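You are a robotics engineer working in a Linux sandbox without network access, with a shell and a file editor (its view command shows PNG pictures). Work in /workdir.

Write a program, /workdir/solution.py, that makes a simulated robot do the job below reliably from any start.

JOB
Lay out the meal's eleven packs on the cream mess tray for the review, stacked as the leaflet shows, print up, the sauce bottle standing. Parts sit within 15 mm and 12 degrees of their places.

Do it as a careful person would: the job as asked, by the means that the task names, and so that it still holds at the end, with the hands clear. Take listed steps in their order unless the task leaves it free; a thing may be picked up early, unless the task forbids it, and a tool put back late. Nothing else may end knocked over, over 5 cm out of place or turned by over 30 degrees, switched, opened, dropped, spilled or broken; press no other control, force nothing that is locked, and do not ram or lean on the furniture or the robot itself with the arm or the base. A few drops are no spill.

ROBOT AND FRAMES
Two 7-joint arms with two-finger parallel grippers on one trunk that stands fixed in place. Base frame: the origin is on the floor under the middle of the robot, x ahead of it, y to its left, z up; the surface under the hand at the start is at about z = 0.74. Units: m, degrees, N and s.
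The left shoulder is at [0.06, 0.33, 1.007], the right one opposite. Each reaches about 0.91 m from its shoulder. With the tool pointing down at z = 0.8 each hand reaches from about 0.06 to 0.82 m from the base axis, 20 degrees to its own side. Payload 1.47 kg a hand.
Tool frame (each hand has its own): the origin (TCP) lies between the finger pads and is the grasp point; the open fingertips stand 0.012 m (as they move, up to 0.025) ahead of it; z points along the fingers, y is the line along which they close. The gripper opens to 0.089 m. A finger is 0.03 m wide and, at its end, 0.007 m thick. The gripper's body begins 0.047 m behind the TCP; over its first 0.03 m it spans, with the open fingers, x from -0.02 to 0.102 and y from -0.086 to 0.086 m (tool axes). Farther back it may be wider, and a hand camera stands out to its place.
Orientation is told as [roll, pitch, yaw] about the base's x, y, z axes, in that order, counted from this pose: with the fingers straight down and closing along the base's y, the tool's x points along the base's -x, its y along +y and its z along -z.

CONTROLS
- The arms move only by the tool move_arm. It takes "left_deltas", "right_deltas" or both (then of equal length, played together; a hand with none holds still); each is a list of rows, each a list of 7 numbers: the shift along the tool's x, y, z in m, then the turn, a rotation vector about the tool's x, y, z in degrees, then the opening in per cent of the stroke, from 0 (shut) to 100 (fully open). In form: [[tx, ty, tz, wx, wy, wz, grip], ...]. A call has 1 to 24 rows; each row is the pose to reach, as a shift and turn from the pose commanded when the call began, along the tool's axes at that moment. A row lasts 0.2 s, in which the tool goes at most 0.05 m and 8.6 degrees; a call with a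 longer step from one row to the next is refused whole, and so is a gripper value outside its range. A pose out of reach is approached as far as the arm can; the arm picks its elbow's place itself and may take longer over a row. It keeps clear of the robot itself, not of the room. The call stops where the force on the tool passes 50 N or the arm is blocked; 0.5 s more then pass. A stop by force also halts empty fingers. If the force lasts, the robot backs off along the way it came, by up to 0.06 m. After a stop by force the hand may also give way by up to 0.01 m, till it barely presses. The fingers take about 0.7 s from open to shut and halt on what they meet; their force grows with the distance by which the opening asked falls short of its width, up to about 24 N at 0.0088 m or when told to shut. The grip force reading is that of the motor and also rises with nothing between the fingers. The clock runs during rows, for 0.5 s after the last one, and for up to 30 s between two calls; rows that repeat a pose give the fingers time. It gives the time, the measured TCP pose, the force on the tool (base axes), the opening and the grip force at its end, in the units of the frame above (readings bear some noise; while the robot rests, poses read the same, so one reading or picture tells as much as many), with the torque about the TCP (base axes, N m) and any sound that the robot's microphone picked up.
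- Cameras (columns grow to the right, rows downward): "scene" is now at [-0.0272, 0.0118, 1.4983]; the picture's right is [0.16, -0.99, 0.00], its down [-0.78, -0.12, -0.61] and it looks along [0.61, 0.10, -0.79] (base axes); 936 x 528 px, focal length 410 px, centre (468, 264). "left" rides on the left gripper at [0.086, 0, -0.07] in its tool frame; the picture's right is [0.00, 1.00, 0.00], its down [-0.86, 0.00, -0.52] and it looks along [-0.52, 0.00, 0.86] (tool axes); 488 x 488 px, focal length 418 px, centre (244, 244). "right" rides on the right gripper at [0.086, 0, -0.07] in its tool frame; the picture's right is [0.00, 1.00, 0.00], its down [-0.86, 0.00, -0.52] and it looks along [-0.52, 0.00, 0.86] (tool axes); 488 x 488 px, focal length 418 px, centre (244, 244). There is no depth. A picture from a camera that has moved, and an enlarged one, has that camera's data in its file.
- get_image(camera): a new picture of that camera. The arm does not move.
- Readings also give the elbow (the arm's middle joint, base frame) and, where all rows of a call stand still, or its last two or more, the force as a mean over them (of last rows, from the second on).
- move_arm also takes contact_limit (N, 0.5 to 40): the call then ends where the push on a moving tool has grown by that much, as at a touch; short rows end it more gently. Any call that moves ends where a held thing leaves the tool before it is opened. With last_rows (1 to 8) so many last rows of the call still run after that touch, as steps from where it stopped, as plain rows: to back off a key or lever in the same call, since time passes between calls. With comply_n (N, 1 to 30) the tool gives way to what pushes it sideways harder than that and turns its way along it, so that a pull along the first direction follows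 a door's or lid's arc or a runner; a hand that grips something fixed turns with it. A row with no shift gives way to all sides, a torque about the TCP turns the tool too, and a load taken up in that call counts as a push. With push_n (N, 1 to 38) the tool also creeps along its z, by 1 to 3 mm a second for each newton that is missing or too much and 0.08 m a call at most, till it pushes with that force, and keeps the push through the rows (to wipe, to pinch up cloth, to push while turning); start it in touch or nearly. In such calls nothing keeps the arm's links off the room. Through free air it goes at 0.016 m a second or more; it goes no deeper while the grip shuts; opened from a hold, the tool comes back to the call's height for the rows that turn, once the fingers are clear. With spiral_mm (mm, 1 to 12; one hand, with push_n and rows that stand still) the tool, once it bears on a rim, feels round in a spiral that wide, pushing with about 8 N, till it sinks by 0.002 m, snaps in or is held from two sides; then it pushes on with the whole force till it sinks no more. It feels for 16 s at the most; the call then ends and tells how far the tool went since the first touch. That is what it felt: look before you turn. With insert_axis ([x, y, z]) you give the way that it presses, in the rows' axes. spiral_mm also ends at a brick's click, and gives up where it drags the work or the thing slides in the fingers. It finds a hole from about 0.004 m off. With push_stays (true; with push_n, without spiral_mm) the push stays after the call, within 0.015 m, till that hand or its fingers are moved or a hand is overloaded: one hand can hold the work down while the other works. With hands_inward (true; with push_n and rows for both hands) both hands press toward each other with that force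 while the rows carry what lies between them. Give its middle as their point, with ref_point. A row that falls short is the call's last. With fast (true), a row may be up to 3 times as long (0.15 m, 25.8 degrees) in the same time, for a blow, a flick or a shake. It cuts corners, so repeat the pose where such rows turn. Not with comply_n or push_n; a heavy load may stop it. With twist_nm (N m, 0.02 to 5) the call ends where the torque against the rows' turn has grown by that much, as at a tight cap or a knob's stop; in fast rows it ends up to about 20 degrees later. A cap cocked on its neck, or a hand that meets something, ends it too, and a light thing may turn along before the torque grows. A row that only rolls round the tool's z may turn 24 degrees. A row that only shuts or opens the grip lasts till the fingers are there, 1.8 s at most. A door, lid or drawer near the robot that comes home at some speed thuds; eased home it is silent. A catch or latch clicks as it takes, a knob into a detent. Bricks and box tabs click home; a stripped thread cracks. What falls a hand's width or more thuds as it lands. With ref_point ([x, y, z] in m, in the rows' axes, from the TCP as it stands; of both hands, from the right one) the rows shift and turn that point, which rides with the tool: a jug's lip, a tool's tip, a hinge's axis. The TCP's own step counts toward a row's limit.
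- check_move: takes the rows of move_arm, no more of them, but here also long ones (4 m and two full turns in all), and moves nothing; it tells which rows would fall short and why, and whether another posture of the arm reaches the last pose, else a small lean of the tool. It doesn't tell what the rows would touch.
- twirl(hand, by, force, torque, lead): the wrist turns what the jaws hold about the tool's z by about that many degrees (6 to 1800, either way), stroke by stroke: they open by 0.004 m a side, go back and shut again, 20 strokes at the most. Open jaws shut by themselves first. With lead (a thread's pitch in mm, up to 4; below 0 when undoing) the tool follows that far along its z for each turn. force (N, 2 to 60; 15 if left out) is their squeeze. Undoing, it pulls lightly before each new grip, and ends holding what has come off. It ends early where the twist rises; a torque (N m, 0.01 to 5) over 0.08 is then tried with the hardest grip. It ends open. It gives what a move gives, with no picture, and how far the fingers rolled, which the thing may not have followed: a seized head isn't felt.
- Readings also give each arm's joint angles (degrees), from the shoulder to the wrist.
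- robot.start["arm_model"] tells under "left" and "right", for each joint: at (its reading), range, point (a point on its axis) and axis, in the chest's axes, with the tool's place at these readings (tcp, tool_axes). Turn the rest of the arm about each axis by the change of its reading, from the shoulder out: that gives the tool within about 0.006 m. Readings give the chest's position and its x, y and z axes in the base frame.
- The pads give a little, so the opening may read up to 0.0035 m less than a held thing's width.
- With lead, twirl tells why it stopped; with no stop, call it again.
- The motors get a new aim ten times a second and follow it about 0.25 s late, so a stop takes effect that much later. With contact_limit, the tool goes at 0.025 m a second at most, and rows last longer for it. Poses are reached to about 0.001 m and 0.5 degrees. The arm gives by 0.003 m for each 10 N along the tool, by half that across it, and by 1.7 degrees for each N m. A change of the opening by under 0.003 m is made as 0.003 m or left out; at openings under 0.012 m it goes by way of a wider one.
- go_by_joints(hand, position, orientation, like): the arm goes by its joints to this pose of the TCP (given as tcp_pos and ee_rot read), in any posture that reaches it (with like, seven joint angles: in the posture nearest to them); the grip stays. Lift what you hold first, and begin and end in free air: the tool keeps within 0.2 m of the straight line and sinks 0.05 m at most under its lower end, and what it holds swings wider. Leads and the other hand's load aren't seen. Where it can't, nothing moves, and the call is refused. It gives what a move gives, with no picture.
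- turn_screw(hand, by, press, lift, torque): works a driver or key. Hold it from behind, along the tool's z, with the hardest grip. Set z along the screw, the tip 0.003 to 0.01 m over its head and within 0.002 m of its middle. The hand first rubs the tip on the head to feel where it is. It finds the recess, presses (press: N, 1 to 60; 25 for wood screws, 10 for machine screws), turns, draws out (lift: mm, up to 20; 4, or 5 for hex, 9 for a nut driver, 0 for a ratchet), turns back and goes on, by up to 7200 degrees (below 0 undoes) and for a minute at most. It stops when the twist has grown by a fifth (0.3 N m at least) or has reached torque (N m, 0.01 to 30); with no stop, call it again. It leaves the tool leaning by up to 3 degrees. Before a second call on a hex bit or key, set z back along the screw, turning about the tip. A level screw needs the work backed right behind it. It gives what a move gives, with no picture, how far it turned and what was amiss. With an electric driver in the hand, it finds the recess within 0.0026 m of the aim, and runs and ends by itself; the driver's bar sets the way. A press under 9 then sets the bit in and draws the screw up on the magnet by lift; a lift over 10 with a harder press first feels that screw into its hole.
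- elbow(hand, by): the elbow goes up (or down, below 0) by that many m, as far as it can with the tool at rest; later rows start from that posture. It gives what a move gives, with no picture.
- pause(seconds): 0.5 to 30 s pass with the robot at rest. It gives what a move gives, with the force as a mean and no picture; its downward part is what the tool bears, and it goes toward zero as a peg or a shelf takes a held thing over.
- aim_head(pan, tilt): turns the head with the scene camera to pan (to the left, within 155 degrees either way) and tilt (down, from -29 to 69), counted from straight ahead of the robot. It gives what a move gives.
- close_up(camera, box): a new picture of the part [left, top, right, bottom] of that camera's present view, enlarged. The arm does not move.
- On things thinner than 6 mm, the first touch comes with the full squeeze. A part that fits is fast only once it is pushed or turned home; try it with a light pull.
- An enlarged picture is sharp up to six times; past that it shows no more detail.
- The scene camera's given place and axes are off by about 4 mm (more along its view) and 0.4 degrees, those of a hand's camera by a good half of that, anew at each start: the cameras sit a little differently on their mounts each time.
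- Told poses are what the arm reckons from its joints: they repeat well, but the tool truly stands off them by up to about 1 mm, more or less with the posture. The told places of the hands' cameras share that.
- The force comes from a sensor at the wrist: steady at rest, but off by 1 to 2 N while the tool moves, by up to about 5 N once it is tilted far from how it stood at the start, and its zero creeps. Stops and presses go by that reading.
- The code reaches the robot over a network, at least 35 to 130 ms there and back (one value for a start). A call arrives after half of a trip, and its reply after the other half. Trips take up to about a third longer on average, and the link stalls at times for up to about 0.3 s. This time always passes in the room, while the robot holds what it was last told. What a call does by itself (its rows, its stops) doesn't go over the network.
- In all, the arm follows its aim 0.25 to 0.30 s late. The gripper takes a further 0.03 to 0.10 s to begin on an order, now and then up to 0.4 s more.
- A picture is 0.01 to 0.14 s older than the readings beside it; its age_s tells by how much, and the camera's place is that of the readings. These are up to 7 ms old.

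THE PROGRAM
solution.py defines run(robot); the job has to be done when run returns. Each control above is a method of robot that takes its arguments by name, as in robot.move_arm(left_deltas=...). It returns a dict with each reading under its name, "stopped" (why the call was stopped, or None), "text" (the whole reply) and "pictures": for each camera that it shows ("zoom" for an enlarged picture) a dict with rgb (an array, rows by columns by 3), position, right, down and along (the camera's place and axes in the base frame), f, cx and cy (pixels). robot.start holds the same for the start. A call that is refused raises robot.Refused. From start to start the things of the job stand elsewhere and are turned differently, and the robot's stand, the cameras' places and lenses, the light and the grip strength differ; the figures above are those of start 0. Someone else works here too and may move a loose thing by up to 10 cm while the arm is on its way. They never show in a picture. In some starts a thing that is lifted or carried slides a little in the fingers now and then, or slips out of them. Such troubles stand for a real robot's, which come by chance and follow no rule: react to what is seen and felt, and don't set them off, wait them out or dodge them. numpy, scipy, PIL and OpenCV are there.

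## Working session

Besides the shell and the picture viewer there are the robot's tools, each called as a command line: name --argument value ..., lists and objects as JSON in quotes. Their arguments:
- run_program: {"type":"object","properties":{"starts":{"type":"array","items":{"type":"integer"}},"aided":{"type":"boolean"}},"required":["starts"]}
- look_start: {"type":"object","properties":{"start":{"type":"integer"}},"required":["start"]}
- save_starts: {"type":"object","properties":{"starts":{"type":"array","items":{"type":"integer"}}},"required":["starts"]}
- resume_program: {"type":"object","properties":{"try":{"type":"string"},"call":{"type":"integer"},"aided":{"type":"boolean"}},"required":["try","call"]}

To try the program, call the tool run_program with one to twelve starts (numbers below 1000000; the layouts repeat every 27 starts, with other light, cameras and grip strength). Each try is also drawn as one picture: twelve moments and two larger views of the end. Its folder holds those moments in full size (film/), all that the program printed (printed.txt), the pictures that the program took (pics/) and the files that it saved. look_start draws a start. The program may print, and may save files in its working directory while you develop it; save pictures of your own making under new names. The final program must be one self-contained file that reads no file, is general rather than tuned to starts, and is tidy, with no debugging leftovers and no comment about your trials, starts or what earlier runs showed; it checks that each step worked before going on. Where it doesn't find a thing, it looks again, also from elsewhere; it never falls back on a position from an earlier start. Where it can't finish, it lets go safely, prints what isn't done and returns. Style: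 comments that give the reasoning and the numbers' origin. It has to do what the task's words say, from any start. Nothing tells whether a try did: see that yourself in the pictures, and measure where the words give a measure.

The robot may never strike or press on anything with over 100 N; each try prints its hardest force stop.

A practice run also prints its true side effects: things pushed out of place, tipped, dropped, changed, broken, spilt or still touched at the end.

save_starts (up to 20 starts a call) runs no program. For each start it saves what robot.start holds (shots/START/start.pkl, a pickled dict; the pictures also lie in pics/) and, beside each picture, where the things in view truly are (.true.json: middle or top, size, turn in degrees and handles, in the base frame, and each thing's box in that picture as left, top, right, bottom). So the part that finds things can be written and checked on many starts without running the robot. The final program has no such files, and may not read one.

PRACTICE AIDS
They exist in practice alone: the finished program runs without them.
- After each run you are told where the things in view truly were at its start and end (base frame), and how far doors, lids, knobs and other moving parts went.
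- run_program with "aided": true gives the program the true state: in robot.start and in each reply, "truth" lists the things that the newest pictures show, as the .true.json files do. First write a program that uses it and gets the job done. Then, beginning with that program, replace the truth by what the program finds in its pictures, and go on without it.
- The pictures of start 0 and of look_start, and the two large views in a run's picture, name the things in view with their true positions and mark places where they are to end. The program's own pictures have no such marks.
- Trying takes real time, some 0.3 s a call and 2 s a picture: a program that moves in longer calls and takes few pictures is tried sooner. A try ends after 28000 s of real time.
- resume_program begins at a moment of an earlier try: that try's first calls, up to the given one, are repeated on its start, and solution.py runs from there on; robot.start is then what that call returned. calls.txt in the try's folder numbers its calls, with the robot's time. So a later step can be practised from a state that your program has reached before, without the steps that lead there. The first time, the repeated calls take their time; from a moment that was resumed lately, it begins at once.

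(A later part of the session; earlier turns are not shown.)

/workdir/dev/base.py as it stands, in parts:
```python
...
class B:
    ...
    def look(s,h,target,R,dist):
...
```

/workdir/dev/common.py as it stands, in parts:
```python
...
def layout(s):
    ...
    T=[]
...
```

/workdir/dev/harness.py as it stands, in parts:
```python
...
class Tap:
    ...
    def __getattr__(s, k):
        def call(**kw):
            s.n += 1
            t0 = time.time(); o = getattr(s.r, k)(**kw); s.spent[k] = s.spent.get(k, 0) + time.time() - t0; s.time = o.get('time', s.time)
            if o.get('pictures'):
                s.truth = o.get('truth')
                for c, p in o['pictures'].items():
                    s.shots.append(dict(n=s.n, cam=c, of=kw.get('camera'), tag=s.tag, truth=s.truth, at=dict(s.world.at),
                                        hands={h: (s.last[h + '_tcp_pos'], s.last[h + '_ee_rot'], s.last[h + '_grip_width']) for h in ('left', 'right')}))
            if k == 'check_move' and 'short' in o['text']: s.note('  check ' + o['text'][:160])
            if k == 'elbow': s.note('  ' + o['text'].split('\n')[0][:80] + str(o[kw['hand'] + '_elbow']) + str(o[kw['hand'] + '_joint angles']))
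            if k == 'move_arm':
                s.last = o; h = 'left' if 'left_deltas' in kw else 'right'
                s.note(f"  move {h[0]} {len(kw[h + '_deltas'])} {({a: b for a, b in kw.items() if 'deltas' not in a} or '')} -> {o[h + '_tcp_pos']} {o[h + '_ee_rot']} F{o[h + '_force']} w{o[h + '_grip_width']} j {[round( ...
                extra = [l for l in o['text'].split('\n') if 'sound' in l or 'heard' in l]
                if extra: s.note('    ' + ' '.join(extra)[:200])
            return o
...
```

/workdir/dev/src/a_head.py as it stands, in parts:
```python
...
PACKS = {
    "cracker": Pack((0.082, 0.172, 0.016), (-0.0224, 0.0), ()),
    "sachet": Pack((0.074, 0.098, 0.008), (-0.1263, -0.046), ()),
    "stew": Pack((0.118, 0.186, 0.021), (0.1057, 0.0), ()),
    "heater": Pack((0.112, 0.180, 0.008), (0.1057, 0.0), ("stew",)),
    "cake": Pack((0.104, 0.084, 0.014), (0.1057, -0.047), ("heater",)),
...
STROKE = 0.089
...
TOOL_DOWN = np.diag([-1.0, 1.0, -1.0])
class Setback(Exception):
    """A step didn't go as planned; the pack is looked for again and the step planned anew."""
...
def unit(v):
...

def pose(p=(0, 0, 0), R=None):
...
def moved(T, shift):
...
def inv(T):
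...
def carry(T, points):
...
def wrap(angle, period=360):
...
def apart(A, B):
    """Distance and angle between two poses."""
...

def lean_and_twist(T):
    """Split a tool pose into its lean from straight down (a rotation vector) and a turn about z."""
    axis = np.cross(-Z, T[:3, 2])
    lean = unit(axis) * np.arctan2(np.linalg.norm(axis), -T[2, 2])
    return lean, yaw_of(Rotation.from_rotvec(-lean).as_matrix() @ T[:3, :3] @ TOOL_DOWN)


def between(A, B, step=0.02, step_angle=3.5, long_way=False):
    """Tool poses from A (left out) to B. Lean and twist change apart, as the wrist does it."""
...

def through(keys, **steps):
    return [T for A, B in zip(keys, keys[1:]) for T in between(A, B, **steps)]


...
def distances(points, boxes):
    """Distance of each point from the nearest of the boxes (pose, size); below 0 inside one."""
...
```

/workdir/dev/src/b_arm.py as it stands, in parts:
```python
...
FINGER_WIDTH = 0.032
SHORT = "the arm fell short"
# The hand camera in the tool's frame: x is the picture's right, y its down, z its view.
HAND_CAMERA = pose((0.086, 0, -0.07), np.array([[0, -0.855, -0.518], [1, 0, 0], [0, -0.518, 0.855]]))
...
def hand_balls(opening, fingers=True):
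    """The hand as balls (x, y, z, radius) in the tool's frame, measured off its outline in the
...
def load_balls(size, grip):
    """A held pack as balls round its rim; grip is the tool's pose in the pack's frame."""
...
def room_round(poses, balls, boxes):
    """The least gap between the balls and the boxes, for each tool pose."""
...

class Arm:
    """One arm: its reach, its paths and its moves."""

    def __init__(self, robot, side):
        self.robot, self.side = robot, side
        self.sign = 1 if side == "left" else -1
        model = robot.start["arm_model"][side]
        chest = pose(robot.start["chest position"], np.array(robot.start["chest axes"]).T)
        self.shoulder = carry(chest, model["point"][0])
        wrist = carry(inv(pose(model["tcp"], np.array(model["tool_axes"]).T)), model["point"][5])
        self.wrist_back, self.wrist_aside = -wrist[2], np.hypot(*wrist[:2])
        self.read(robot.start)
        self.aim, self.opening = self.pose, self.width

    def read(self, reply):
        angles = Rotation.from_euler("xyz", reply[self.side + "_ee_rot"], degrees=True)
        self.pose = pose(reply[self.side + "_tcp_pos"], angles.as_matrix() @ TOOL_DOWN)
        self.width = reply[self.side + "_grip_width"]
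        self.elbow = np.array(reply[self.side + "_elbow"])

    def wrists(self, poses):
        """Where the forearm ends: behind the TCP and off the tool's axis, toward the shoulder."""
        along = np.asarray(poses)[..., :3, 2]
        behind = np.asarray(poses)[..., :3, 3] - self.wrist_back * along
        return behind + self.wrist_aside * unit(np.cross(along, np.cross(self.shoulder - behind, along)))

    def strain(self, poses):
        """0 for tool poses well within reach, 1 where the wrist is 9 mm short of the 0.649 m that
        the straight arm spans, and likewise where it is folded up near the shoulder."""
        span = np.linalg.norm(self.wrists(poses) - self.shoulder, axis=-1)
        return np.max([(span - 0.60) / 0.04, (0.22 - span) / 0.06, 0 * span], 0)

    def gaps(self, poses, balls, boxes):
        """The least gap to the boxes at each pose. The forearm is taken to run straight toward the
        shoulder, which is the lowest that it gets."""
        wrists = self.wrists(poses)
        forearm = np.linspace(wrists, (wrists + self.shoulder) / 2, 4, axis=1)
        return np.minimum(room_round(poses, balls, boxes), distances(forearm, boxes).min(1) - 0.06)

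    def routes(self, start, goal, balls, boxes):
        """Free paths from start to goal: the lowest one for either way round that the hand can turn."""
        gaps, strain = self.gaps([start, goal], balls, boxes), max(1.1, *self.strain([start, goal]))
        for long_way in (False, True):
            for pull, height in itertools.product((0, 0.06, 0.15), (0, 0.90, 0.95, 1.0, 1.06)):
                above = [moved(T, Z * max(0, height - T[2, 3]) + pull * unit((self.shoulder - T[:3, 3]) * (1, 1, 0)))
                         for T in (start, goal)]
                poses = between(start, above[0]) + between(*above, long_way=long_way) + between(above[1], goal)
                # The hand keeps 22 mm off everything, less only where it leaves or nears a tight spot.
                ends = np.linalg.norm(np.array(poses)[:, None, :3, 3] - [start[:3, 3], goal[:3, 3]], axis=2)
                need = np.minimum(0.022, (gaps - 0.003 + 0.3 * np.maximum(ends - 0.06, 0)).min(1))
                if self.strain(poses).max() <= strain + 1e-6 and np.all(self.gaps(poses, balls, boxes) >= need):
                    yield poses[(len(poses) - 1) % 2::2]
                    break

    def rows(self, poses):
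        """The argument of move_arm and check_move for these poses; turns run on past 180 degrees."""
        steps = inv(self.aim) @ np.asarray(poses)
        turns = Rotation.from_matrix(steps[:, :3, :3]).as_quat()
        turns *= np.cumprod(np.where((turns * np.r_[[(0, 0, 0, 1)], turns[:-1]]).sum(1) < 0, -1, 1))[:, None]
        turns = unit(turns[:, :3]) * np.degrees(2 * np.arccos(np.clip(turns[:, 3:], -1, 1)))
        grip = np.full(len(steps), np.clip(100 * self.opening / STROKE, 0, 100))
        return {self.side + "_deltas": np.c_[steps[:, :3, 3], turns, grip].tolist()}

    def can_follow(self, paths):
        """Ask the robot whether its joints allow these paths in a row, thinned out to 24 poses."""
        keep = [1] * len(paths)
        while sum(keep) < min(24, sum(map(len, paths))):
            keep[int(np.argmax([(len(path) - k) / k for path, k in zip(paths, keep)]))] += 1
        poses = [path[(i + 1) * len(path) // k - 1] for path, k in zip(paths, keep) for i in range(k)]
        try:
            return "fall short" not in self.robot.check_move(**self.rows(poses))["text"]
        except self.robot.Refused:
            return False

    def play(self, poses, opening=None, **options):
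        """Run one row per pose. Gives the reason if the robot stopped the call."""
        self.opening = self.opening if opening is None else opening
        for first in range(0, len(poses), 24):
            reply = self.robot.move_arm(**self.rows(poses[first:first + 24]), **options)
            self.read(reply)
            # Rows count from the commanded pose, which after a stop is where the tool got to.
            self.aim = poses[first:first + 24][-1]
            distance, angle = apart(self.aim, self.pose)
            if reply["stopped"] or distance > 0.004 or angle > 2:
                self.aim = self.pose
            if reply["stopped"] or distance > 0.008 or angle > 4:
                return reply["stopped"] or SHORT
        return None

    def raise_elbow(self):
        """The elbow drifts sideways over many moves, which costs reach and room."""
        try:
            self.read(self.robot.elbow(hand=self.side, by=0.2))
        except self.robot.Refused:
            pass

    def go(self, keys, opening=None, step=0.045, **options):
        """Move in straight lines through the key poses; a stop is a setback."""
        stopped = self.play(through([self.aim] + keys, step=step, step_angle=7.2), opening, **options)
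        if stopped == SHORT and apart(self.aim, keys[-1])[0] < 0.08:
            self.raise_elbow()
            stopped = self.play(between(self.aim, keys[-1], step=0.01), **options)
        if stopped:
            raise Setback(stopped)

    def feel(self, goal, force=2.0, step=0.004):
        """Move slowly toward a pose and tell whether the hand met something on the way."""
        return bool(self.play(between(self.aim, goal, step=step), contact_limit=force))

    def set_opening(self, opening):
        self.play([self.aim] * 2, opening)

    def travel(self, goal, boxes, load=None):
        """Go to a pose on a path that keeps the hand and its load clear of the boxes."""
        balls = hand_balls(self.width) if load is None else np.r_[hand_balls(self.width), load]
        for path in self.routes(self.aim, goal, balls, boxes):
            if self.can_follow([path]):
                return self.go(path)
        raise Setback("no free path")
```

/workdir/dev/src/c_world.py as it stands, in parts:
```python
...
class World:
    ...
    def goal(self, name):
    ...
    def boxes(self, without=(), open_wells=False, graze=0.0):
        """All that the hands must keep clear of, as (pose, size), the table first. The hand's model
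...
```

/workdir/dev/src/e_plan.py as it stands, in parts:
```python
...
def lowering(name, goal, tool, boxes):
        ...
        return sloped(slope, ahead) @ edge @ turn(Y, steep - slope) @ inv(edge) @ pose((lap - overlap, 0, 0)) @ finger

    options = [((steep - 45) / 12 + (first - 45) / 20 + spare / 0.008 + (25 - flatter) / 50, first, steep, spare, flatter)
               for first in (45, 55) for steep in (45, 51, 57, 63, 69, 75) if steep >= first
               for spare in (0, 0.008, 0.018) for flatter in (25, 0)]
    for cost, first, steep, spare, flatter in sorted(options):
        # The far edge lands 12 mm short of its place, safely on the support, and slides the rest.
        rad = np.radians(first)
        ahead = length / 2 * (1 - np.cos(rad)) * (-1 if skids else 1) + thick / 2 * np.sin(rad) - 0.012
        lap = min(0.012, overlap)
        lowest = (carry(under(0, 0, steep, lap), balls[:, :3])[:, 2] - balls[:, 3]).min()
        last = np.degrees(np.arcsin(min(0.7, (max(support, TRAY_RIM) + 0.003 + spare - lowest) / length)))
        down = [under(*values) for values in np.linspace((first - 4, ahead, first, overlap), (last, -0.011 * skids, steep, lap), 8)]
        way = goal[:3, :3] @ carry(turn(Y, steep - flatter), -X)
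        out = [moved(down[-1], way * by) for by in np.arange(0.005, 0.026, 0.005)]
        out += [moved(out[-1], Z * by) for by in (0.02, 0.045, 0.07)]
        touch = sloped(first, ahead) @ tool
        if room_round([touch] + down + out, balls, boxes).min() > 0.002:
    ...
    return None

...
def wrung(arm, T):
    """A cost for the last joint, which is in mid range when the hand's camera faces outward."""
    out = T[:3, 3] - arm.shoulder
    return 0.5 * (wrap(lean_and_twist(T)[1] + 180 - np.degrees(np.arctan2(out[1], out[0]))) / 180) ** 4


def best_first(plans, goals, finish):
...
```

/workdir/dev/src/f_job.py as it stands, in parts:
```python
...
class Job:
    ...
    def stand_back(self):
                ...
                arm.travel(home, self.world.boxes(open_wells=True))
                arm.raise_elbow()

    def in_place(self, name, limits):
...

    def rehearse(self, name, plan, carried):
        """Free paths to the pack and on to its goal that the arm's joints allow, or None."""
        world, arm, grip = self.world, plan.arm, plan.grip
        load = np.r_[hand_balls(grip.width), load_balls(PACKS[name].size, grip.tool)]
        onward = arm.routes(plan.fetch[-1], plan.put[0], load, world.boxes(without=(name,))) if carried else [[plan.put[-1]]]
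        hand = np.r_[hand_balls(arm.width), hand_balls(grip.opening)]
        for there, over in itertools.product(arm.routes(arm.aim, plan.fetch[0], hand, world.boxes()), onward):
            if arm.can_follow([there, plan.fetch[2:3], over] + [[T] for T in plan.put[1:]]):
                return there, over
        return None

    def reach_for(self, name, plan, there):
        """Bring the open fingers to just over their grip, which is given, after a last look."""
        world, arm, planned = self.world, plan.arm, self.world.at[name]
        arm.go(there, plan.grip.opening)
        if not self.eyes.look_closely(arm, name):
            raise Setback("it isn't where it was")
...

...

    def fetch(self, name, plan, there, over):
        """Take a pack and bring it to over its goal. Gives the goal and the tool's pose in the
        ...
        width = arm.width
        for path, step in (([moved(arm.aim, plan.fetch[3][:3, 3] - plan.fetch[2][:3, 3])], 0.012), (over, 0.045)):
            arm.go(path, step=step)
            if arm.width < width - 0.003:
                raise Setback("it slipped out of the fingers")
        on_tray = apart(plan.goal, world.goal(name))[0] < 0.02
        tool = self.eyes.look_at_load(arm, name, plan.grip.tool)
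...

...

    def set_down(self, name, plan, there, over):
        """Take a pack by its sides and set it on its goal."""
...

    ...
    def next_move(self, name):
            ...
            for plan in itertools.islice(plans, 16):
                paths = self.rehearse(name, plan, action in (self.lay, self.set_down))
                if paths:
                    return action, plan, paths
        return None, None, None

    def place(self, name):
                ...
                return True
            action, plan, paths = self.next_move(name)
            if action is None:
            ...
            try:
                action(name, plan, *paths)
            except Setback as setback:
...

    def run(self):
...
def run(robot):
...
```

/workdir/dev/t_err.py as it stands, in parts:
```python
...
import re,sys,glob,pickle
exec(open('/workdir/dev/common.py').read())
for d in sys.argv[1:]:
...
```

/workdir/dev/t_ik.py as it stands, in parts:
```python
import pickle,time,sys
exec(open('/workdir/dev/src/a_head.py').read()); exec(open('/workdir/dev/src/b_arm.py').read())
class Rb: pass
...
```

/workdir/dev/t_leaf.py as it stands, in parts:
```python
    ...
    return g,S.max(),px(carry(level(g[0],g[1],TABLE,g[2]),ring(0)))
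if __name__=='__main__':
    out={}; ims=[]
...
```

```bash
cd /workdir/dev; cp -r src src_v1; python3 - <<'E'
s=open('src/b_arm.py').read()
i=s.index('class Arm:')
s=s[:i]+'''class Arm:
    """One arm: its kinematics, its paths and its moves.

    Long ways are gone by the joints, to postures worked out here. Left to itself the arm lets its
    elbow wander till a joint reaches its stop, so straight rows serve only near the things.
    """

    def __init__(self, robot, side):
        self.robot, self.side = robot, side
        self.sign = 1 if side == "left" else -1
        model = robot.start["arm_model"][side]
        chest = pose(robot.start["chest position"], np.array(robot.start["chest axes"]).T)
        self.zero, self.limits = np.radians(model["at"]), np.array(model["range"])
        self.points = carry(chest, model["point"])
        self.axes = unit(np.array(model["axis"]) @ chest[:3, :3].T)
        self.tool = chest @ pose(model["tcp"], np.array(model["tool_axes"]).T)
        self.shoulder, wrist = self.points[0], carry(inv(self.tool), self.points[5])
        self.wrist_back, self.wrist_aside = -wrist[2], np.hypot(*wrist[:2])
        self.read(robot.start)
        self.aim, self.opening = self.pose, self.width

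    def read(self, reply):
        angles = Rotation.from_euler("xyz", reply[self.side + "_ee_rot"], degrees=True)
        self.pose = pose(reply[self.side + "_tcp_pos"], angles.as_matrix() @ TOOL_DOWN)
        self.width = reply[self.side + "_grip_width"]
        self.joints = np.array(reply[self.side + "_joint angles"])

    def forward(self, postures):
        """Tool poses, joint points and joint axes for rows of joint angles."""
        T = np.tile(np.eye(4), (len(postures), 1, 1))
        points, axes = [], []
        for point, axis, angle in zip(self.points, self.axes, (np.radians(postures) - self.zero).T):
            points.append(T[:, :3, :3] @ point + T[:, :3, 3])
            axes.append(T[:, :3, :3] @ axis)
            K = np.cross(np.eye(3), axis)
            step = np.tile(np.eye(4), (len(T), 1, 1))
            step[:, :3, :3] += np.sin(angle)[:, None, None] * K + (1 - np.cos(angle))[:, None, None] * (K @ K)
            step[:, :3, 3] = point - step[:, :3, :3] @ point
            T = T @ step
        return T @ self.tool, np.stack(points, 1), np.stack(axes, 1)

    def postures(self, poses):
        """Elbow-up joint angles for poses that follow each other; None if the joints don't allow them."""
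        poses = np.asarray(poses)
        out = self.wrists(poses) - self.shoulder
        q = np.tile([0.0, 5, 0, 105, 0, 65, 0], (len(poses), 1))
        q[:, 0] = -self.sign * np.degrees(np.arctan2(out[:, 1], out[:, 0]))
        T, _, axes = self.forward(q)
        off = poses[:, :3, :3] @ T[:, :3, :3].transpose(0, 2, 1)
        q[:, 6] = np.degrees(np.arctan2(off[:, 1, 0] - off[:, 0, 1], off[:, 0, 0] + off[:, 1, 1])) * np.sign(axes[:, 6, 2])
        for _ in range(22):
            # Damped least squares; the spare joint is spent on keeping the arm's two rolls small.
            T, points, axes = self.forward(q)
            twist = Rotation.from_matrix(poses[:, :3, :3] @ T[:, :3, :3].transpose(0, 2, 1)).as_rotvec()
            miss = np.c_[poses[:, :3, 3] - T[:, :3, 3], 0.25 * twist]
            J = np.concatenate([np.cross(axes, T[:, None, :3, 3] - points), 0.25 * axes], 2)
            back = J @ np.linalg.inv(J.transpose(0, 2, 1) @ J + 2e-4 * np.eye(6))
            ease = -np.radians(q * (0, 0, 0.3, 0, 0.15, 0, 0))[..., None]
            step = np.degrees(ease + back @ (miss[..., None] - J.transpose(0, 2, 1) @ ease))[..., 0]
            q = q + step / np.maximum(1, np.abs(step).max(1, keepdims=True) / 30)
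            q[:, 3] = np.maximum(q[:, 3], 26)  # the elbow is straight at 23 degrees
        q = wrap(q)
        # Between these poses the robot picks the joint angles itself, so they keep 12 degrees in hand.
        spare = np.minimum(q - self.limits[:, 0], self.limits[:, 1] - q).min()
        sound = spare > 12 and np.abs(q[:, 2]).max() < 70 and np.abs(np.diff(q, axis=0)).max(initial=0) < 75
        return q if sound and np.linalg.norm(miss, axis=1).max() < 0.003 else None

    def wrists(self, poses):
        """Where the forearm ends: behind the TCP and off the tool's axis, toward the shoulder."""
        along = np.asarray(poses)[..., :3, 2]
        behind = np.asarray(poses)[..., :3, 3] - self.wrist_back * along
        return behind + self.wrist_aside * unit(np.cross(along, np.cross(self.shoulder - behind, along)))

    def strain(self, poses):
        """0 for tool poses well within reach, 1 where the wrist is 9 mm short of the 0.649 m that
        the straight arm spans, and likewise where it is folded up near the shoulder."""
        span = np.linalg.norm(self.wrists(poses) - self.shoulder, axis=-1)
        return np.max([(span - 0.60) / 0.04, (0.22 - span) / 0.06, 0 * span], 0)

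    def gaps(self, poses, balls, boxes):
        """The least gap to the boxes at each pose. The forearm is taken to run straight toward the
        shoulder, which is the lowest that it gets."""
        wrists = self.wrists(poses)
        forearm = np.linspace(wrists, (wrists + self.shoulder) / 2, 4, axis=1)
        return np.minimum(room_round(poses, balls, boxes), distances(forearm, boxes).min(1) - 0.06)

    def route(self, start, joints, goal, balls, boxes):
        """The lowest free way from a pose and posture to a goal, or None. It is given as the pose
        to which the hand rises, the postures that follow and the pose from which it comes down."""
        gaps = self.gaps([start, goal], balls, boxes)
        for pull, height in itertools.product((0, 0.06, 0.15), (0, 0.90, 0.95, 1.0, 1.06, 1.14)):
            up, over = [moved(T, Z * max(0, height - T[2, 3]) + pull * unit((self.shoulder - T[:3, 3]) * (1, 1, 0)))
                        for T in (start, goal)]
            # On its straight parts the hand keeps 22 mm off everything, less only where it leaves
            # or nears a tight spot. A swing is not steered so finely and gets 30 mm.
            straight = np.array(between(start, up) + between(over, goal))
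            ends = np.linalg.norm(straight[:, None, :3, 3] - [start[:3, 3], goal[:3, 3]], axis=2)
            need = np.minimum(0.022, (gaps - 0.003 + 0.3 * np.maximum(ends - 0.06, 0)).min(1))
            if (self.strain([up, over]).max() > max(1.1, *self.strain([start, goal]))
                    or self.gaps([up, over], balls, boxes).min() < 0.03 or np.any(self.gaps(straight, balls, boxes) < need)):
                continue
            first, last = self.follow(joints, up), self.postures([over, goal])
            if last is None:
                continue
            swing = np.linspace(first, last[0], 40)
            if self.gaps(self.forward(swing)[0], balls, boxes).min() > 0.028:
                # Hops of 75 degrees at most keep the robot from choosing a way of its own.
                hops = int(np.abs(last[0] - first)[:6].max() // 75) + 1
                return up, np.linspace(first, last[0], hops + 1)[1:], over
        return None

    def follow(self, joints, goal):
        """About the posture in which the arm ends when rows take it from these joint angles to a goal."""
        for _ in range(6):
            T, points, axes = [part[0] for part in self.forward([joints])]
            twist = Rotation.from_matrix(goal[:3, :3] @ T[:3, :3].T).as_rotvec()
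            J = np.c_[np.cross(axes, T[:3, 3] - points), 0.25 * axes]
            step = np.degrees(J @ np.linalg.solve(J.T @ J + 5e-4 * np.eye(6), np.r_[goal[:3, 3] - T[:3, 3], 0.25 * twist]))
            joints = joints + step / max(1, np.abs(step).max() / 15)
        return joints

    def play(self, poses, opening=None, **options):
        """Run one row per pose. Gives the reason if the robot stopped the call."""
        self.opening = self.opening if opening is None else opening
        for first in range(0, len(poses), 24):
            steps = inv(self.aim) @ np.asarray(poses[first:first + 24])
            rows = np.c_[steps[:, :3, 3], Rotation.from_matrix(steps[:, :3, :3]).as_rotvec(degrees=True),
                         np.full(len(steps), np.clip(100 * self.opening / STROKE, 0, 100))]
            stopped = self.arrive(self.robot.move_arm(**{self.side + "_deltas": rows.tolist()}, **options),
                                  self.aim @ steps[-1])
            if stopped:
                return stopped
        return None

    def arrive(self, reply, aim):
        """Rows count from the commanded pose, which after a stop is where the tool got to."""
        self.read(reply)
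        distance, angle = apart(aim, self.pose)
        self.aim = self.pose if reply["stopped"] or distance > 0.004 or angle > 2 else aim
        return reply["stopped"] or ("the arm fell short" if distance > 0.008 or angle > 4 else None)

    def go(self, keys, opening=None, step=0.03, **options):
        """Move in straight lines through the key poses; a stop is a setback."""
        stopped = self.play(through([self.aim] + keys, step=step, step_angle=7.2), opening, **options)
        if stopped:
            raise Setback(stopped)

    def feel(self, goal, force=2.0, step=0.004):
        """Move slowly toward a pose and tell whether the hand met something on the way."""
        return bool(self.play(between(self.aim, goal, step=step), contact_limit=force))

    def set_opening(self, opening):
        self.play([self.aim] * 2, opening)

    def swing(self, posture, goal):
        angles = Rotation.from_matrix(goal[:3, :3] @ TOOL_DOWN).as_euler("xyz", degrees=True)
        try:
            stopped = self.arrive(self.robot.go_by_joints(hand=self.side, position=goal[:3, 3].tolist(),
                                                          orientation=angles.tolist(), like=posture.tolist()), goal)
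        except self.robot.Refused as refusal:
            stopped = str(refusal)
        if stopped:
            raise Setback(stopped)

    def travel(self, goal, boxes, load=None):
        """Go to a pose by a way that keeps the hand and its load clear of the boxes."""
        balls = hand_balls(self.width) if load is None else np.r_[hand_balls(self.width), load]
        route = self.route(self.aim, self.joints, goal, balls, boxes)
        if route is None:
            raise Setback("no free way")
        up, postures, over = route
        if apart(self.aim, up)[0] > 0.001:
            self.go([up])
        for posture, hop in zip(postures, [*self.forward(postures)[0][:-1], over]):
            self.swing(posture, hop)
        if apart(over, goal)[0] > 0.001:
            self.go([goal])


'''
s=s.replace('SHORT = "the arm fell short"\n','')
open('src/b_arm.py','w').write(s)

s=open('src/a_head.py').read()
i=s.index('def lean_and_twist'); j=s.index('def through')
s=s[:i]+'''def between(A, B, step=0.02, step_angle=3.5):
    """Evenly spaced poses from A (left out) to B."""
    distance, angle = apart(A, B)
    n = int(max(1, np.ceil(distance / step - 1e-6), np.ceil(angle / step_angle - 1e-6)))
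    s = np.arange(1, n + 1)[:, None] / n
    poses = np.tile(np.eye(4), (n, 1, 1))
    poses[:, :3, 3] = A[:3, 3] + s * (B[:3, 3] - A[:3, 3])
    poses[:, :3, :3] = A[:3, :3] @ Rotation.from_rotvec(
        s * Rotation.from_matrix(A[:3, :3].T @ B[:3, :3]).as_rotvec()).as_matrix()
    return list(poses)


'''+s[j:]
open('src/a_head.py','w').write(s)

s=open('src/e_plan.py').read()
s=s.replace('''    out = T[:3, 3] - arm.shoulder
    return 0.5 * (wrap(lean_and_twist(T)[1] + 180 - np.degrees(np.arctan2(out[1], out[0]))) / 180) ** 4
''','''    out = T[:3, 3] - arm.shoulder
    twist = np.arctan2(T[1, 0] + T[0, 1], T[0, 0] - T[1, 1])
    return 0.5 * (wrap(np.degrees(twist - np.arctan2(out[1], out[0]))) / 180) ** 4
''')
s=s.replace('''        ahead = length / 2 * (1 - np.cos(rad)) * (-1 if skids else 1) + thick / 2 * np.sin(rad) - 0.012
''','''        ahead = length / 2 * (1 - np.cos(rad)) * (not skids) + thick / 2 * np.sin(rad) - 0.012
''').replace("(last, -0.011 * skids, steep, lap)","(last, -0.004 * skids, steep, lap)")
open('src/e_plan.py','w').write(s)

s=open('src/f_job.py').read()
s=s.replace("                arm.raise_elbow()\n","")
i=s.index('    def rehearse'); j=s.index('        if not self.eyes.look_closely')
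s=s[:i]+'''    def rehearse(self, name, plan, carried):
        """Whether the arm's joints allow a plan, with free ways to the pack and on to its goal."""
        world, arm, grip = self.world, plan.arm, plan.grip
        fetch = arm.postures(plan.fetch if carried else plan.fetch[:3] + plan.put[::-1])
        if fetch is None or not arm.route(arm.aim, arm.joints, plan.fetch[0], hand_balls(grip.opening), world.boxes()):
            return False
        load = np.r_[hand_balls(grip.width), load_balls(PACKS[name].size, grip.tool)]
        return not carried or (arm.postures(plan.put) is not None and
                               bool(arm.route(plan.fetch[-1], fetch[-1], plan.put[0], load, world.boxes(without=(name,)))))

    def reach_for(self, name, plan):
        """Bring the open fingers to just over their grip, which is given, after a last look."""
        world, arm, planned = self.world, plan.arm, self.world.at[name]
        arm.set_opening(plan.grip.opening)
        arm.travel(plan.fetch[0], world.boxes())
'''+s[j:]
s=s.replace(", there, over)",")").replace(", there)",")")
s=s.replace('''        for path, step in (([moved(arm.aim, plan.fetch[3][:3, 3] - plan.fetch[2][:3, 3])], 0.012), (over, 0.045)):
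            arm.go(path, step=step)
            if arm.width < width - 0.003:
                raise Setback("it slipped out of the fingers")
''','''        arm.go([moved(arm.aim, plan.fetch[3][:3, 3] - plan.fetch[2][:3, 3])], step=0.012)
        if arm.width > width - 0.003:
            arm.travel(plan.put[0], world.boxes(without=(name,)), load_balls(PACKS[name].size, plan.grip.tool))
        if arm.width <= width - 0.003:
            raise Setback("it slipped out of the fingers")
''')
s=s.replace('''                paths = self.rehearse(name, plan, action in (self.lay, self.set_down))
                if paths:
                    return action, plan, paths
        return None, None, None
''','''                if self.rehearse(name, plan, action in (self.lay, self.set_down)):
                    return action, plan
        return None, None
''').replace("action, plan, paths = self","action, plan = self").replace("action(name, plan, *paths)","action(name, plan)")
open('src/f_job.py','w').write(s)
E
cat > t_dry.py <<'E'
"""Dry run of the whole job on a kinematic stand-in."""
exec(open('/workdir/dev/common.py').read())
import traceback
class Fake:
    Refused=KeyError
    def __init__(s,start): s.start=start; s.state=dict(start); s.calls=0; s.rows=0; s.arms=None; s.grip=.016; s.worst=999; s.k=None
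    def put(s,h,T,q):
        o=s.state; o[h+'_tcp_pos']=list(T[:3,3]); o[h+'_ee_rot']=list(Rotation.from_matrix(T[:3,:3]@TOOL_DOWN).as_euler('xyz',degrees=True))
        o[h+'_joint angles']=list(q); o['stopped']=None; s.calls+=1; L=s.arms[h].limits
        s.worst=min(s.worst,np.minimum(q-L[:,0],L[:,1]-q).min()); return o
    def go_by_joints(s,hand,position,orientation,like):
        return s.put(hand,pose(position,Rotation.from_euler('xyz',orientation,degrees=True).as_matrix()@TOOL_DOWN),np.array(like))
    def move_arm(s,left_deltas=None,right_deltas=None,**kw):
        h='left' if left_deltas else 'right'; rows=left_deltas or right_deltas; arm=s.arms[h]
        P=[arm.aim@pose(r[:3],Rotation.from_rotvec(r[3:6],degrees=True).as_matrix()) for r in rows]; s.rows+=len(rows)
        for A,B in zip([arm.aim]+P,P):
            d,a=apart(A,B); assert d<=.05 and a<=8.6,(d,a)
        o=s.put(h,P[-1],arm.follow(arm.joints,P[-1])); w=rows[-1][6]*.00089; o[h+'_grip_width']=w if w>0 else s.grip
        o['stopped']='touch' if kw.get('contact_limit')==3.0 and s.k=='slide' else None
        return o
class Eyes:
    def __init__(s,*a): pass
    def look_at_load(s,a,n,t): return t
    def __getattr__(s,k): return lambda *a,**k: True
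def dry(s,jog=None):
    r,w=layout(s); f=Fake(r.start); job=Job(f); job.world.at.update(w.at); f.arms={a.side:a for a in job.arms}; out=[]
    if jog: jog(job.world)
    for k in ('lay','shift','set_down','slide'):
        def g(name,plan,*a,k=k,fn=getattr(job,k)):
            f.k=k; f.grip=min(plan.grip.width,.085); out.append('%s%s%s%.1f'%(name[:2]+':','' if k in('lay','set_down') else k+'-',plan.arm.side[0],plan.cost)); return fn(name,plan,*a)
        setattr(job,k,g)
    t0=time.time()
    try: job.run()
    except Exception: print(traceback.format_exc()[-600:])
    print(s,' '.join(out),f.calls,'%.0f'%f.worst,'%.0fs'%(time.time()-t0),flush=True)
if __name__=='__main__':
    for s in (map(int,sys.argv[1:]) if sys.argv[1:] else range(27)): dry(s)
E
export OMP_NUM_THREADS=1; (python3 t_dry.py $(seq 0 13) > /tmp/a.txt 2>&1 &  python3 t_dry.py $(seq 14 26) > /tmp/b.txt 2>&1; wait); cat /tmp/a.txt /tmp/b.txt
```

```text
0 cr:l0.0 sa:l0.0 st:r2.0 he:r2.0 ca:l0.1 ra:r0.0 su:r0.0 ma:l4.0 mi:l0.3 ja:l0.8 bo:l0.4 167 29 8s
1 cr:l0.9 sa:l0.1 st:r0.0 he:r0.0 ca:r0.0 ra:r0.0 su:r0.0 ma:l1.0 mi:l0.3 ja:l0.8 bo:l0.7 168 -75 7s
2 cr:l0.2 sa:l0.1 st:r0.1 he:r0.2 ca:r0.2 ra:r0.0 su:r0.1 ma:l0.6 mi:l0.3 ja:l2.1 bo:l3.9 168 13 7s
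3 cr:shift-l0.0 cr:l1.7 sa:l0.9 st:r0.8 he:r0.8 ca:r0.0 ra:r1.4 su:r0.5 ma:l0.6 mi:l0.3 ja:l0.8 bo:l2.5 176 16 14s
Not done: stew
Not done: heater
Not done: sundries
4 cr:l0.0 sa:l2.1 st:shift-r0.0 he:shift-r0.0 ca:r1.1 ra:shift-r0.0 ra:r1.1 su:shift-r0.0 ma:l0.9 mi:l0.3 ja:l0.9 bo:l0.4 164 6 24s
5 cr:shift-l0.0 cr:l1.7 sa:l2.1 st:r0.3 he:r1.1 ca:r2.0 ra:shift-r0.0 ra:r2.1 su:r2.0 ma:l7.3 ma:l0.9 mi:l0.3 ja:l1.1 bo:l2.1 211 12 20s
6 cr:l0.0 sa:l0.0 st:r2.1 he:r2.1 ca:l1.9 ra:r0.3 su:r0.0 ma:l2.6 mi:l5.0 mi:l0.3 ja:l1.0 bo:l0.4 187 21 11s
7 cr:l0.7 sa:l0.1 st:r0.3 he:r0.2 ca:l0.0 ra:r0.3 su:r0.2 ma:l2.4 mi:l1.3 ja:l0.8 bo:l0.4 171 15 8s
8 cr:l0.1 sa:l0.5 st:r0.3 he:r0.9 ca:r0.9 ra:r0.9 su:r0.9 ma:l0.6 mi:l8.5 mi:r0.3 ja:l0.8 bo:l0.7 196 13 8s
9 cr:l0.0 sa:l0.3 st:r3.3 he:r2.2 ca:r1.4 ra:r0.0 su:r0.0 ma:l0.6 mi:r0.3 ja:l0.9 bo:l0.4 169 16 12s
10 cr:l0.0 sa:l0.0 st:r0.0 he:r0.0 ca:r0.5 ra:r0.0 su:r0.0 ma:l0.8 mi:l0.3 ja:l0.9 bo:l7.0 169 28 6s
11 cr:l1.2 sa:l0.1 st:r1.8 he:r1.2 ca:r0.3 ra:r0.3 su:r0.3 ma:l0.7 mi:l0.3 ja:l0.8 bo:l2.4 178 -1 12s
12 cr:shift-l0.0 cr:l1.9 sa:l0.2 st:r1.7 he:r0.3 ca:r0.3 ra:r1.1 su:r0.3 ma:l0.6 mi:l4.8 ja:l0.8 bo:l0.4 182 12 13s
13 cr:l0.0 sa:l0.0 st:r1.2 he:r1.2 ca:r0.3 ra:r0.0 su:r0.0 ma:l0.6 mi:l0.3 ja:l1.1 bo:l1.7 165 21 6s
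14 cr:shift-l0.0 cr:l1.8 sa:l0.9 st:shift-r0.0 st:r2.2 he:shift-r0.0 he:r2.1 ca:r0.3 ra:r1.2 su:r2.1 ma:l1.5 mi:l0.8 ja:l6.3 ja:r0.8 bo:l2.4 223 8 25s
15 cr:l0.2 sa:l0.1 st:r1.1 he:r1.1 ca:r0.2 ra:r1.4 su:r1.0 ma:l2.6 mi:l0.3 ja:l0.8 bo:l0.7 167 13 10s
16 cr:shift-l0.0 cr:l0.1 sa:l0.1 st:r0.2 he:r0.2 ca:r0.9 ra:r0.3 su:r0.3 ma:l0.6 mi:l0.6 ja:l0.9 bo:l0.4 184 12 10s
17 cr:l0.0 sa:l0.0 st:r2.4 he:r2.0 ca:r0.4 ra:r0.8 su:r0.2 ma:l0.6 mi:l3.2 ja:l1.1 bo:l3.9 169 18 6s
18 cr:l0.8 sa:l1.1 st:r0.0 he:r0.0 ca:r0.0 ra:r0.0 su:r0.0 ma:l3.4 mi:l0.6 ja:l0.8 bo:l0.4 172 17 8s
19 cr:l0.6 cr:r1.4 cr:slide-r0.0 sa:shift-l0.7 sa:l1.9 st:r2.1 he:r2.5 ca:r2.5 ra:r2.6 su:r2.5 ma:l4.1 mi:r0.3 ja:l2.0 bo:r1.4 218 10 20s
Not done: heater
Not done: sundries
20 cr:l0.3 sa:l0.1 st:shift-r0.0 st:r2.1 he:shift-r0.0 ca:r0.0 ca:r1.4 ra:shift-r0.8 ra:r2.5 su:shift-r0.0 ma:l0.7 mi:l0.3 ja:l0.9 bo:l2.7 194 9 35s
21 cr:l0.0 sa:l0.5 st:r1.0 he:r1.0 ca:r0.3 ra:r0.0 su:r0.0 ma:l2.6 mi:l0.3 ja:r1.1 bo:l0.7 164 27 5s
22 cr:l0.9 sa:l0.0 st:r0.3 he:r0.2 ca:r0.2 ra:r0.2 su:r0.2 ma:l0.6 mi:l0.3 ja:l0.8 bo:l0.4 167 18 8s
23 cr:l0.0 sa:l0.0 st:r0.0 he:r0.0 ca:r0.8 ra:r0.1 su:r0.0 ma:l0.9 mi:l0.3 ja:l2.0 bo:l0.7 164 20 6s
24 cr:shift-l0.1 cr:l0.1 sa:l0.2 st:r0.9 he:r0.9 ca:r0.3 ra:r1.1 su:r0.9 ma:l0.6 mi:l0.3 ja:l4.6 bo:l1.4 185 13 9s
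25 cr:l0.0 sa:l1.0 st:r1.0 he:r1.0 ca:r1.0 ra:r0.0 su:r0.0 ma:l0.6 mi:l3.1 ja:l1.1 bo:l0.7 161 47 6s
26 cr:l0.0 sa:l0.0 st:r1.0 he:r0.5 ca:r0.0 ra:r0.8 su:r0.0 ma:l0.9 mi:l0.3 ja:l0.9 bo:l0.4 159 33 6s
```

```bash
cd /workdir/dev; cat > t_why.py <<'E'
exec(open('/workdir/dev/t_dry.py').read().split("if __name__")[0])
want=sys.argv[2]
old=Job.rehearse
def raw(arm,poses):
    import inspect
    src=open('/workdir/dev/src/b_arm.py').read(); i=src.index('    def postures'); j=src.index('        # Between these poses')
    import textwrap; ns=dict(globals()); exec(textwrap.dedent(src[i:j])+'    return q,np.linalg.norm(miss,axis=1)\n',ns); return ns['postures'](arm,poses)
def reh(self,name,plan,carried):
    r=old(self,name,plan,carried)
    if name==want:
        arm=plan.arm; f=arm.postures(plan.fetch); p=arm.postures(plan.put)
        print(name,carried,r,arm.side,'%.1f'%plan.cost,'fetch',f is not None,'put',p is not None)
        if not r and len(sys.argv)>3:
            for P,x in((plan.fetch,f),(plan.put,p)):
                if x is None: q,m=raw(arm,P); print(np.c_[q,m*1e3].round().astype(int).tolist())
    return r
Job.rehearse=reh
dry(int(sys.argv[1]))
E
python3 t_why.py 4 stew v | cut -c1-200 | head -50;  python3 t_why.py 20 heater v | cut -c1-200 | head -30
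```

```text
stew True False right 0.2 fetch True put False
[[48, 33, -17, 100, -54, 38, -167, 0], [50, 37, -20, 100, -55, 34, -163, 0], [54, 40, -22, 102, -56, 32, -157, 0], [51, 28, -14, 105, -56, 42, -162, 0]]
stew True False right 0.5 fetch False put True
[[-9, 13, 0, 108, 0, 59, 179, 0], [-9, 16, 0, 111, 0, 53, 179, 0], [-9, 18, 0, 112, 0, 50, 179, 0], [-9, 14, 0, 108, 0, 58, 179, 0]]
stew True False right 1.0 fetch True put True
stew True False right 1.0 fetch True put False
[[49, 40, -15, 88, -46, 55, -173, 0], [50, 44, -17, 88, -45, 52, -170, 0], [53, 46, -18, 91, -46, 50, -166, 0], [53, 36, -13, 93, -47, 58, -169, 0]]
stew True False right 1.3 fetch False put True
[[-9, 4, 0, 123, 0, 41, 179, 0], [-9, 10, 0, 124, 0, 34, 179, 0], [-9, 11, 0, 125, 0, 32, 179, 0], [-9, 7, 0, 122, 0, 40, 179, 0]]
stew True False right 1.3 fetch False put True
[[-9, 25, 0, 90, 0, 78, 179, 0], [-9, 25, 0, 96, 0, 71, 179, 0], [-9, 26, 0, 97, 0, 68, 179, 0], [-9, 23, 0, 93, 0, 75, 179, 0]]
stew True False right 1.8 fetch True put True
stew True False right 1.8 fetch True put False
[[50, 39, -18, 91, -48, 40, -171, 0], [51, 43, -21, 91, -48, 37, -168, 0], [55, 46, -22, 93, -49, 35, -163, 0], [53, 34, -16, 96, -50, 44, -166, 0]]
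stew True False right 1.9 fetch True put False
[[69, 38, -44, 121, 4, -14, 145, 0], [65, 43, -38, 120, 12, -19, 138, 0], [67, 47, -37, 121, 15, -22, 140, 0], [34, 22, -7, 114, -102, 15, -128, 1]]
stew True False right 1.9 fetch True put False
[[49, 51, -15, 68, -39, 75, -178, 0], [50, 55, -15, 69, -39, 72, -176, 0], [52, 56, -16, 72, -38, 70, -172, 0], [53, 47, -13, 74, -40, 77, -174, 0]]
stew True False right 2.1 fetch False put True
[[-9, 6, 0, 116, 0, 57, 179, 0], [-9, 10, 0, 120, 0, 50, 179, 0], [-9, 11, 0, 121, 0, 48, 179, 0], [-9, 7, 0, 117, 0, 56, 179, 0]]
stew True False right 2.1 fetch False put True
[[-9, 20, 0, 98, 0, 62, 179, 0], [-9, 23, 0, 101, 0, 56, 179, 0], [-9, 24, 0, 102, 0, 54, 179, 0], [-9, 21, 0, 99, 0, 61, 179, 0]]
stew True False right 2.2 fetch False put True
[[-9, -2, 0, 138, 1, 20, 179, 0], [-9, 6, 0, 136, 1, 13, 179, 0], [-9, 8, 0, 136, 1, 11, 178, 0], [-9, 2, 0, 134, 1, 19, 179, 0]]
stew True False right 2.2 fetch False put False
[[-8, 41, 0, 65, 0, 99, 180, 0], [-8, 37, 0, 77, 0, 90, 180, 0], [-8, 38, 0, 78, 0, 88, 180, 0], [-8, 36, 0, 74, 0, 95, 180, 0]]
[[69, 38, -45, 121, 2, -14, -34, 0], [65, 43, -38, 120, 11, -19, -41, 0], [68, 47, -38, 121, 14, -22, -39, 0], [34, 22, -7, 114, -102, 15, 52, 1]]
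stew True False right 2.6 fetch True put True
stew True False right 2.6 fetch True put False
[[51, 35, -23, 101, -57, 22, -163, 0], [55, 41, -30, 100, -56, 16, -160, 0], [60, 44, -34, 102, -58, 14, -153, 0], [52, 30, -18, 105, -63, 27, -157, 0]]
stew False True right 0.0 fetch True put True
stew True False right 0.2 fetch True put False
[[48, 33, -17, 100, -54, 38, -167, 0], [50, 37, -20, 100, -55, 34, -163, 0], [54, 40, -22, 102, -56, 32, -157, 0], [51, 28, -14, 105, -56, 42, -162, 0]]
stew True False right 0.5 fetch False put True
[[-9, -1, 0, 126, 0, 56, 179, 0], [-9, 2, 0, 129, 0, 48, 179, 0], [-9, 4, 0, 130, 0, 46, 179, 0], [-9, -1, 0, 127, 0, 54, 179, 0]]
stew True False right 1.0 fetch True put True
stew True False right 1.0 fetch True put False
[[49, 40, -15, 88, -46, 55, -173, 0], [50, 44, -17, 88, -45, 52, -170, 0], [53, 46, -18, 91, -46, 50, -166, 0], [53, 36, -13, 93, -47, 58, -169, 0]]
stew True False right 1.3 fetch False put True
[[-9, -11, 0, 140, 0, 39, 179, 0], [-9, -4, 0, 141, 0, 31, 179, 0], [-9, -2, 0, 142, 0, 28, 179, 0], [-9, -8, 0, 138, 0, 37, 179, 0]]
stew True False right 1.3 fetch False put True
[[-9, 9, 0, 111, 0, 72, 179, 0], [-9, 11, 0, 117, 0, 64, 179, 0], [-9, 12, 0, 118, 0, 62, 179, 0], [-9, 8, 0, 114, 0, 70, 179, 0]]
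stew True False right 1.8 fetch True put True
stew True False right 1.8 fetch True put False
[[50, 39, -18, 91, -48, 40, -171, 0], [51, 43, -21, 91, -48, 37, -168, 0], [55, 46, -22, 93, -49, 35, -163, 0], [53, 34, -16, 96, -50, 44, -166, 0]]
stew True False right 1.8 fetch True put False
[[69, 38, -44, 121, 4, -14, 145, 0], [65, 43, -38, 120, 12, -19, 138, 0], [67, 47, -37, 121, 15, -22, 140, 0], [34, 22, -7, 114, -102, 15, -128, 1]]
stew True False right 1.9 fetch True put False
[[49, 51, -15, 68, -39, 75, -178, 0], [50, 55, -15, 69, -39, 72, -176, 0], [52, 56, -16, 72, -38, 70, -172, 0], [53, 47, -13, 74, -40, 77, -174, 0]]
stew True False right 2.1 fetch False put True
heater True False right 0.1 fetch True put True
heater True False right 0.5 fetch False put True
[[-4, 36, 0, 74, 0, 70, 176, 0], [-4, 38, 0, 78, 0, 63, 176, 0], [-4, 39, 0, 79, 0, 61, 176, 0], [-4, 37, 0, 75, 0, 68, 176, 0]]
heater True False right 0.9 fetch True put False
[[47, 21, -10, 115, -63, 43, -168, 0], [49, 25, -13, 114, -66, 40, -163, 0], [52, 29, -15, 116, -69, 38, -155, 0], [49, 16, -8, 120, -64, 46, -163, 0]]
heater True False right 1.3 fetch False put True
[[-4, 25, 0, 96, 1, 47, 175, 0], [-4, 30, 0, 96, 1, 42, 175, 0], [-4, 31, 0, 97, 1, 40, 175, 0], [-4, 27, 0, 94, 1, 47, 175, 0]]
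heater True False right 1.7 fetch True put False
[[46, 20, -12, 116, -69, 29, -164, 0], [48, 25, -15, 115, -74, 26, -157, 0], [51, 29, -16, 116, -81, 26, -146, 0], [48, 16, -9, 122, -72, 33, -158, 0]]
heater True False right 1.8 fetch True put False
[[52, 28, -12, 104, -54, 60, -172, 0], [53, 33, -14, 104, -55, 56, -169, 0], [56, 36, -15, 106, -55, 54, -164, 0], [54, 25, -10, 109, -55, 62, -168, 0]]
heater True False right 2.1 fetch False put True
[[-4, 28, 0, 87, 0, 65, 176, 0], [-4, 31, 0, 91, 0, 59, 176, 0], [-4, 32, 0, 92, 0, 57, 176, 0], [-4, 29, 0, 88, 0, 64, 176, 0]]
heater True False right 2.1 fetch False put True
[[-5, 17, 1, 113, 3, 24, 173, 0], [-5, 24, 2, 110, 3, 20, 173, 0], [-5, 26, 2, 111, 3, 18, 173, 0], [-5, 21, 1, 109, 3, 25, 173, 0]]
heater True False right 2.2 fetch True put True
heater True False right 2.5 fetch True put False
[[42, 16, -8, 120, -68, 41, -166, 0], [44, 21, -11, 120, -71, 39, -160, 0], [47, 25, -12, 122, -76, 37, -152, 0], [44, 12, -6, 127, -68, 45, -162, 0]]
heater True False right 2.6 fetch False put True
[[-4, 46, 0, 57, 0, 76, 176, 0], [-4, 47, 0, 63, 0, 70, 176, 0], [-4, 48, 0, 64, 0, 68, 176, 0], [-4, 46, 0, 59, 0, 75, 176, 0]]
heater True False right 2.6 fetch True put False
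[[51, 25, -12, 108, -58, 45, -170, 0], [53, 30, -15, 108, -60, 42, -166, 0], [56, 33, -17, 110, -62, 39, -159, 0], [54, 21, -10, 114, -60, 48, -165, 0]]
heater True False right 2.7 fetch True put True
heater True False right 2.7 fetch True put False
[[54, 39, -13, 89, -48, 76, -176, 0], [55, 43, -14, 89, -47, 73, -174, 0], [57, 46, -15, 92, -46, 70, -170, 0], [57, 35, -11, 95, -48, 78, -172, 0]]
heater True False right 2.9 fetch False put True
[[-5, 18, 0, 106, 1, 44, 175, 0], [-5, 23, 0, 106, 1, 39, 175, 0], [-5, 24, 0, 107, 1, 37, 175, 0], [-4, 20, 0, 104, 1, 44, 175, 0]]
heater True False right 2.9 fetch False put True
[[-4, 32, 0, 85, 1, 51, 176, 0], [-4, 37, 0, 85, 1, 47, 176, 0], [-4, 38, 0, 86, 1, 45, 176, 0], [-4, 34, 0, 82, 1, 51, 176, 0]]
heater False True right 0.0 fetch True put True
```

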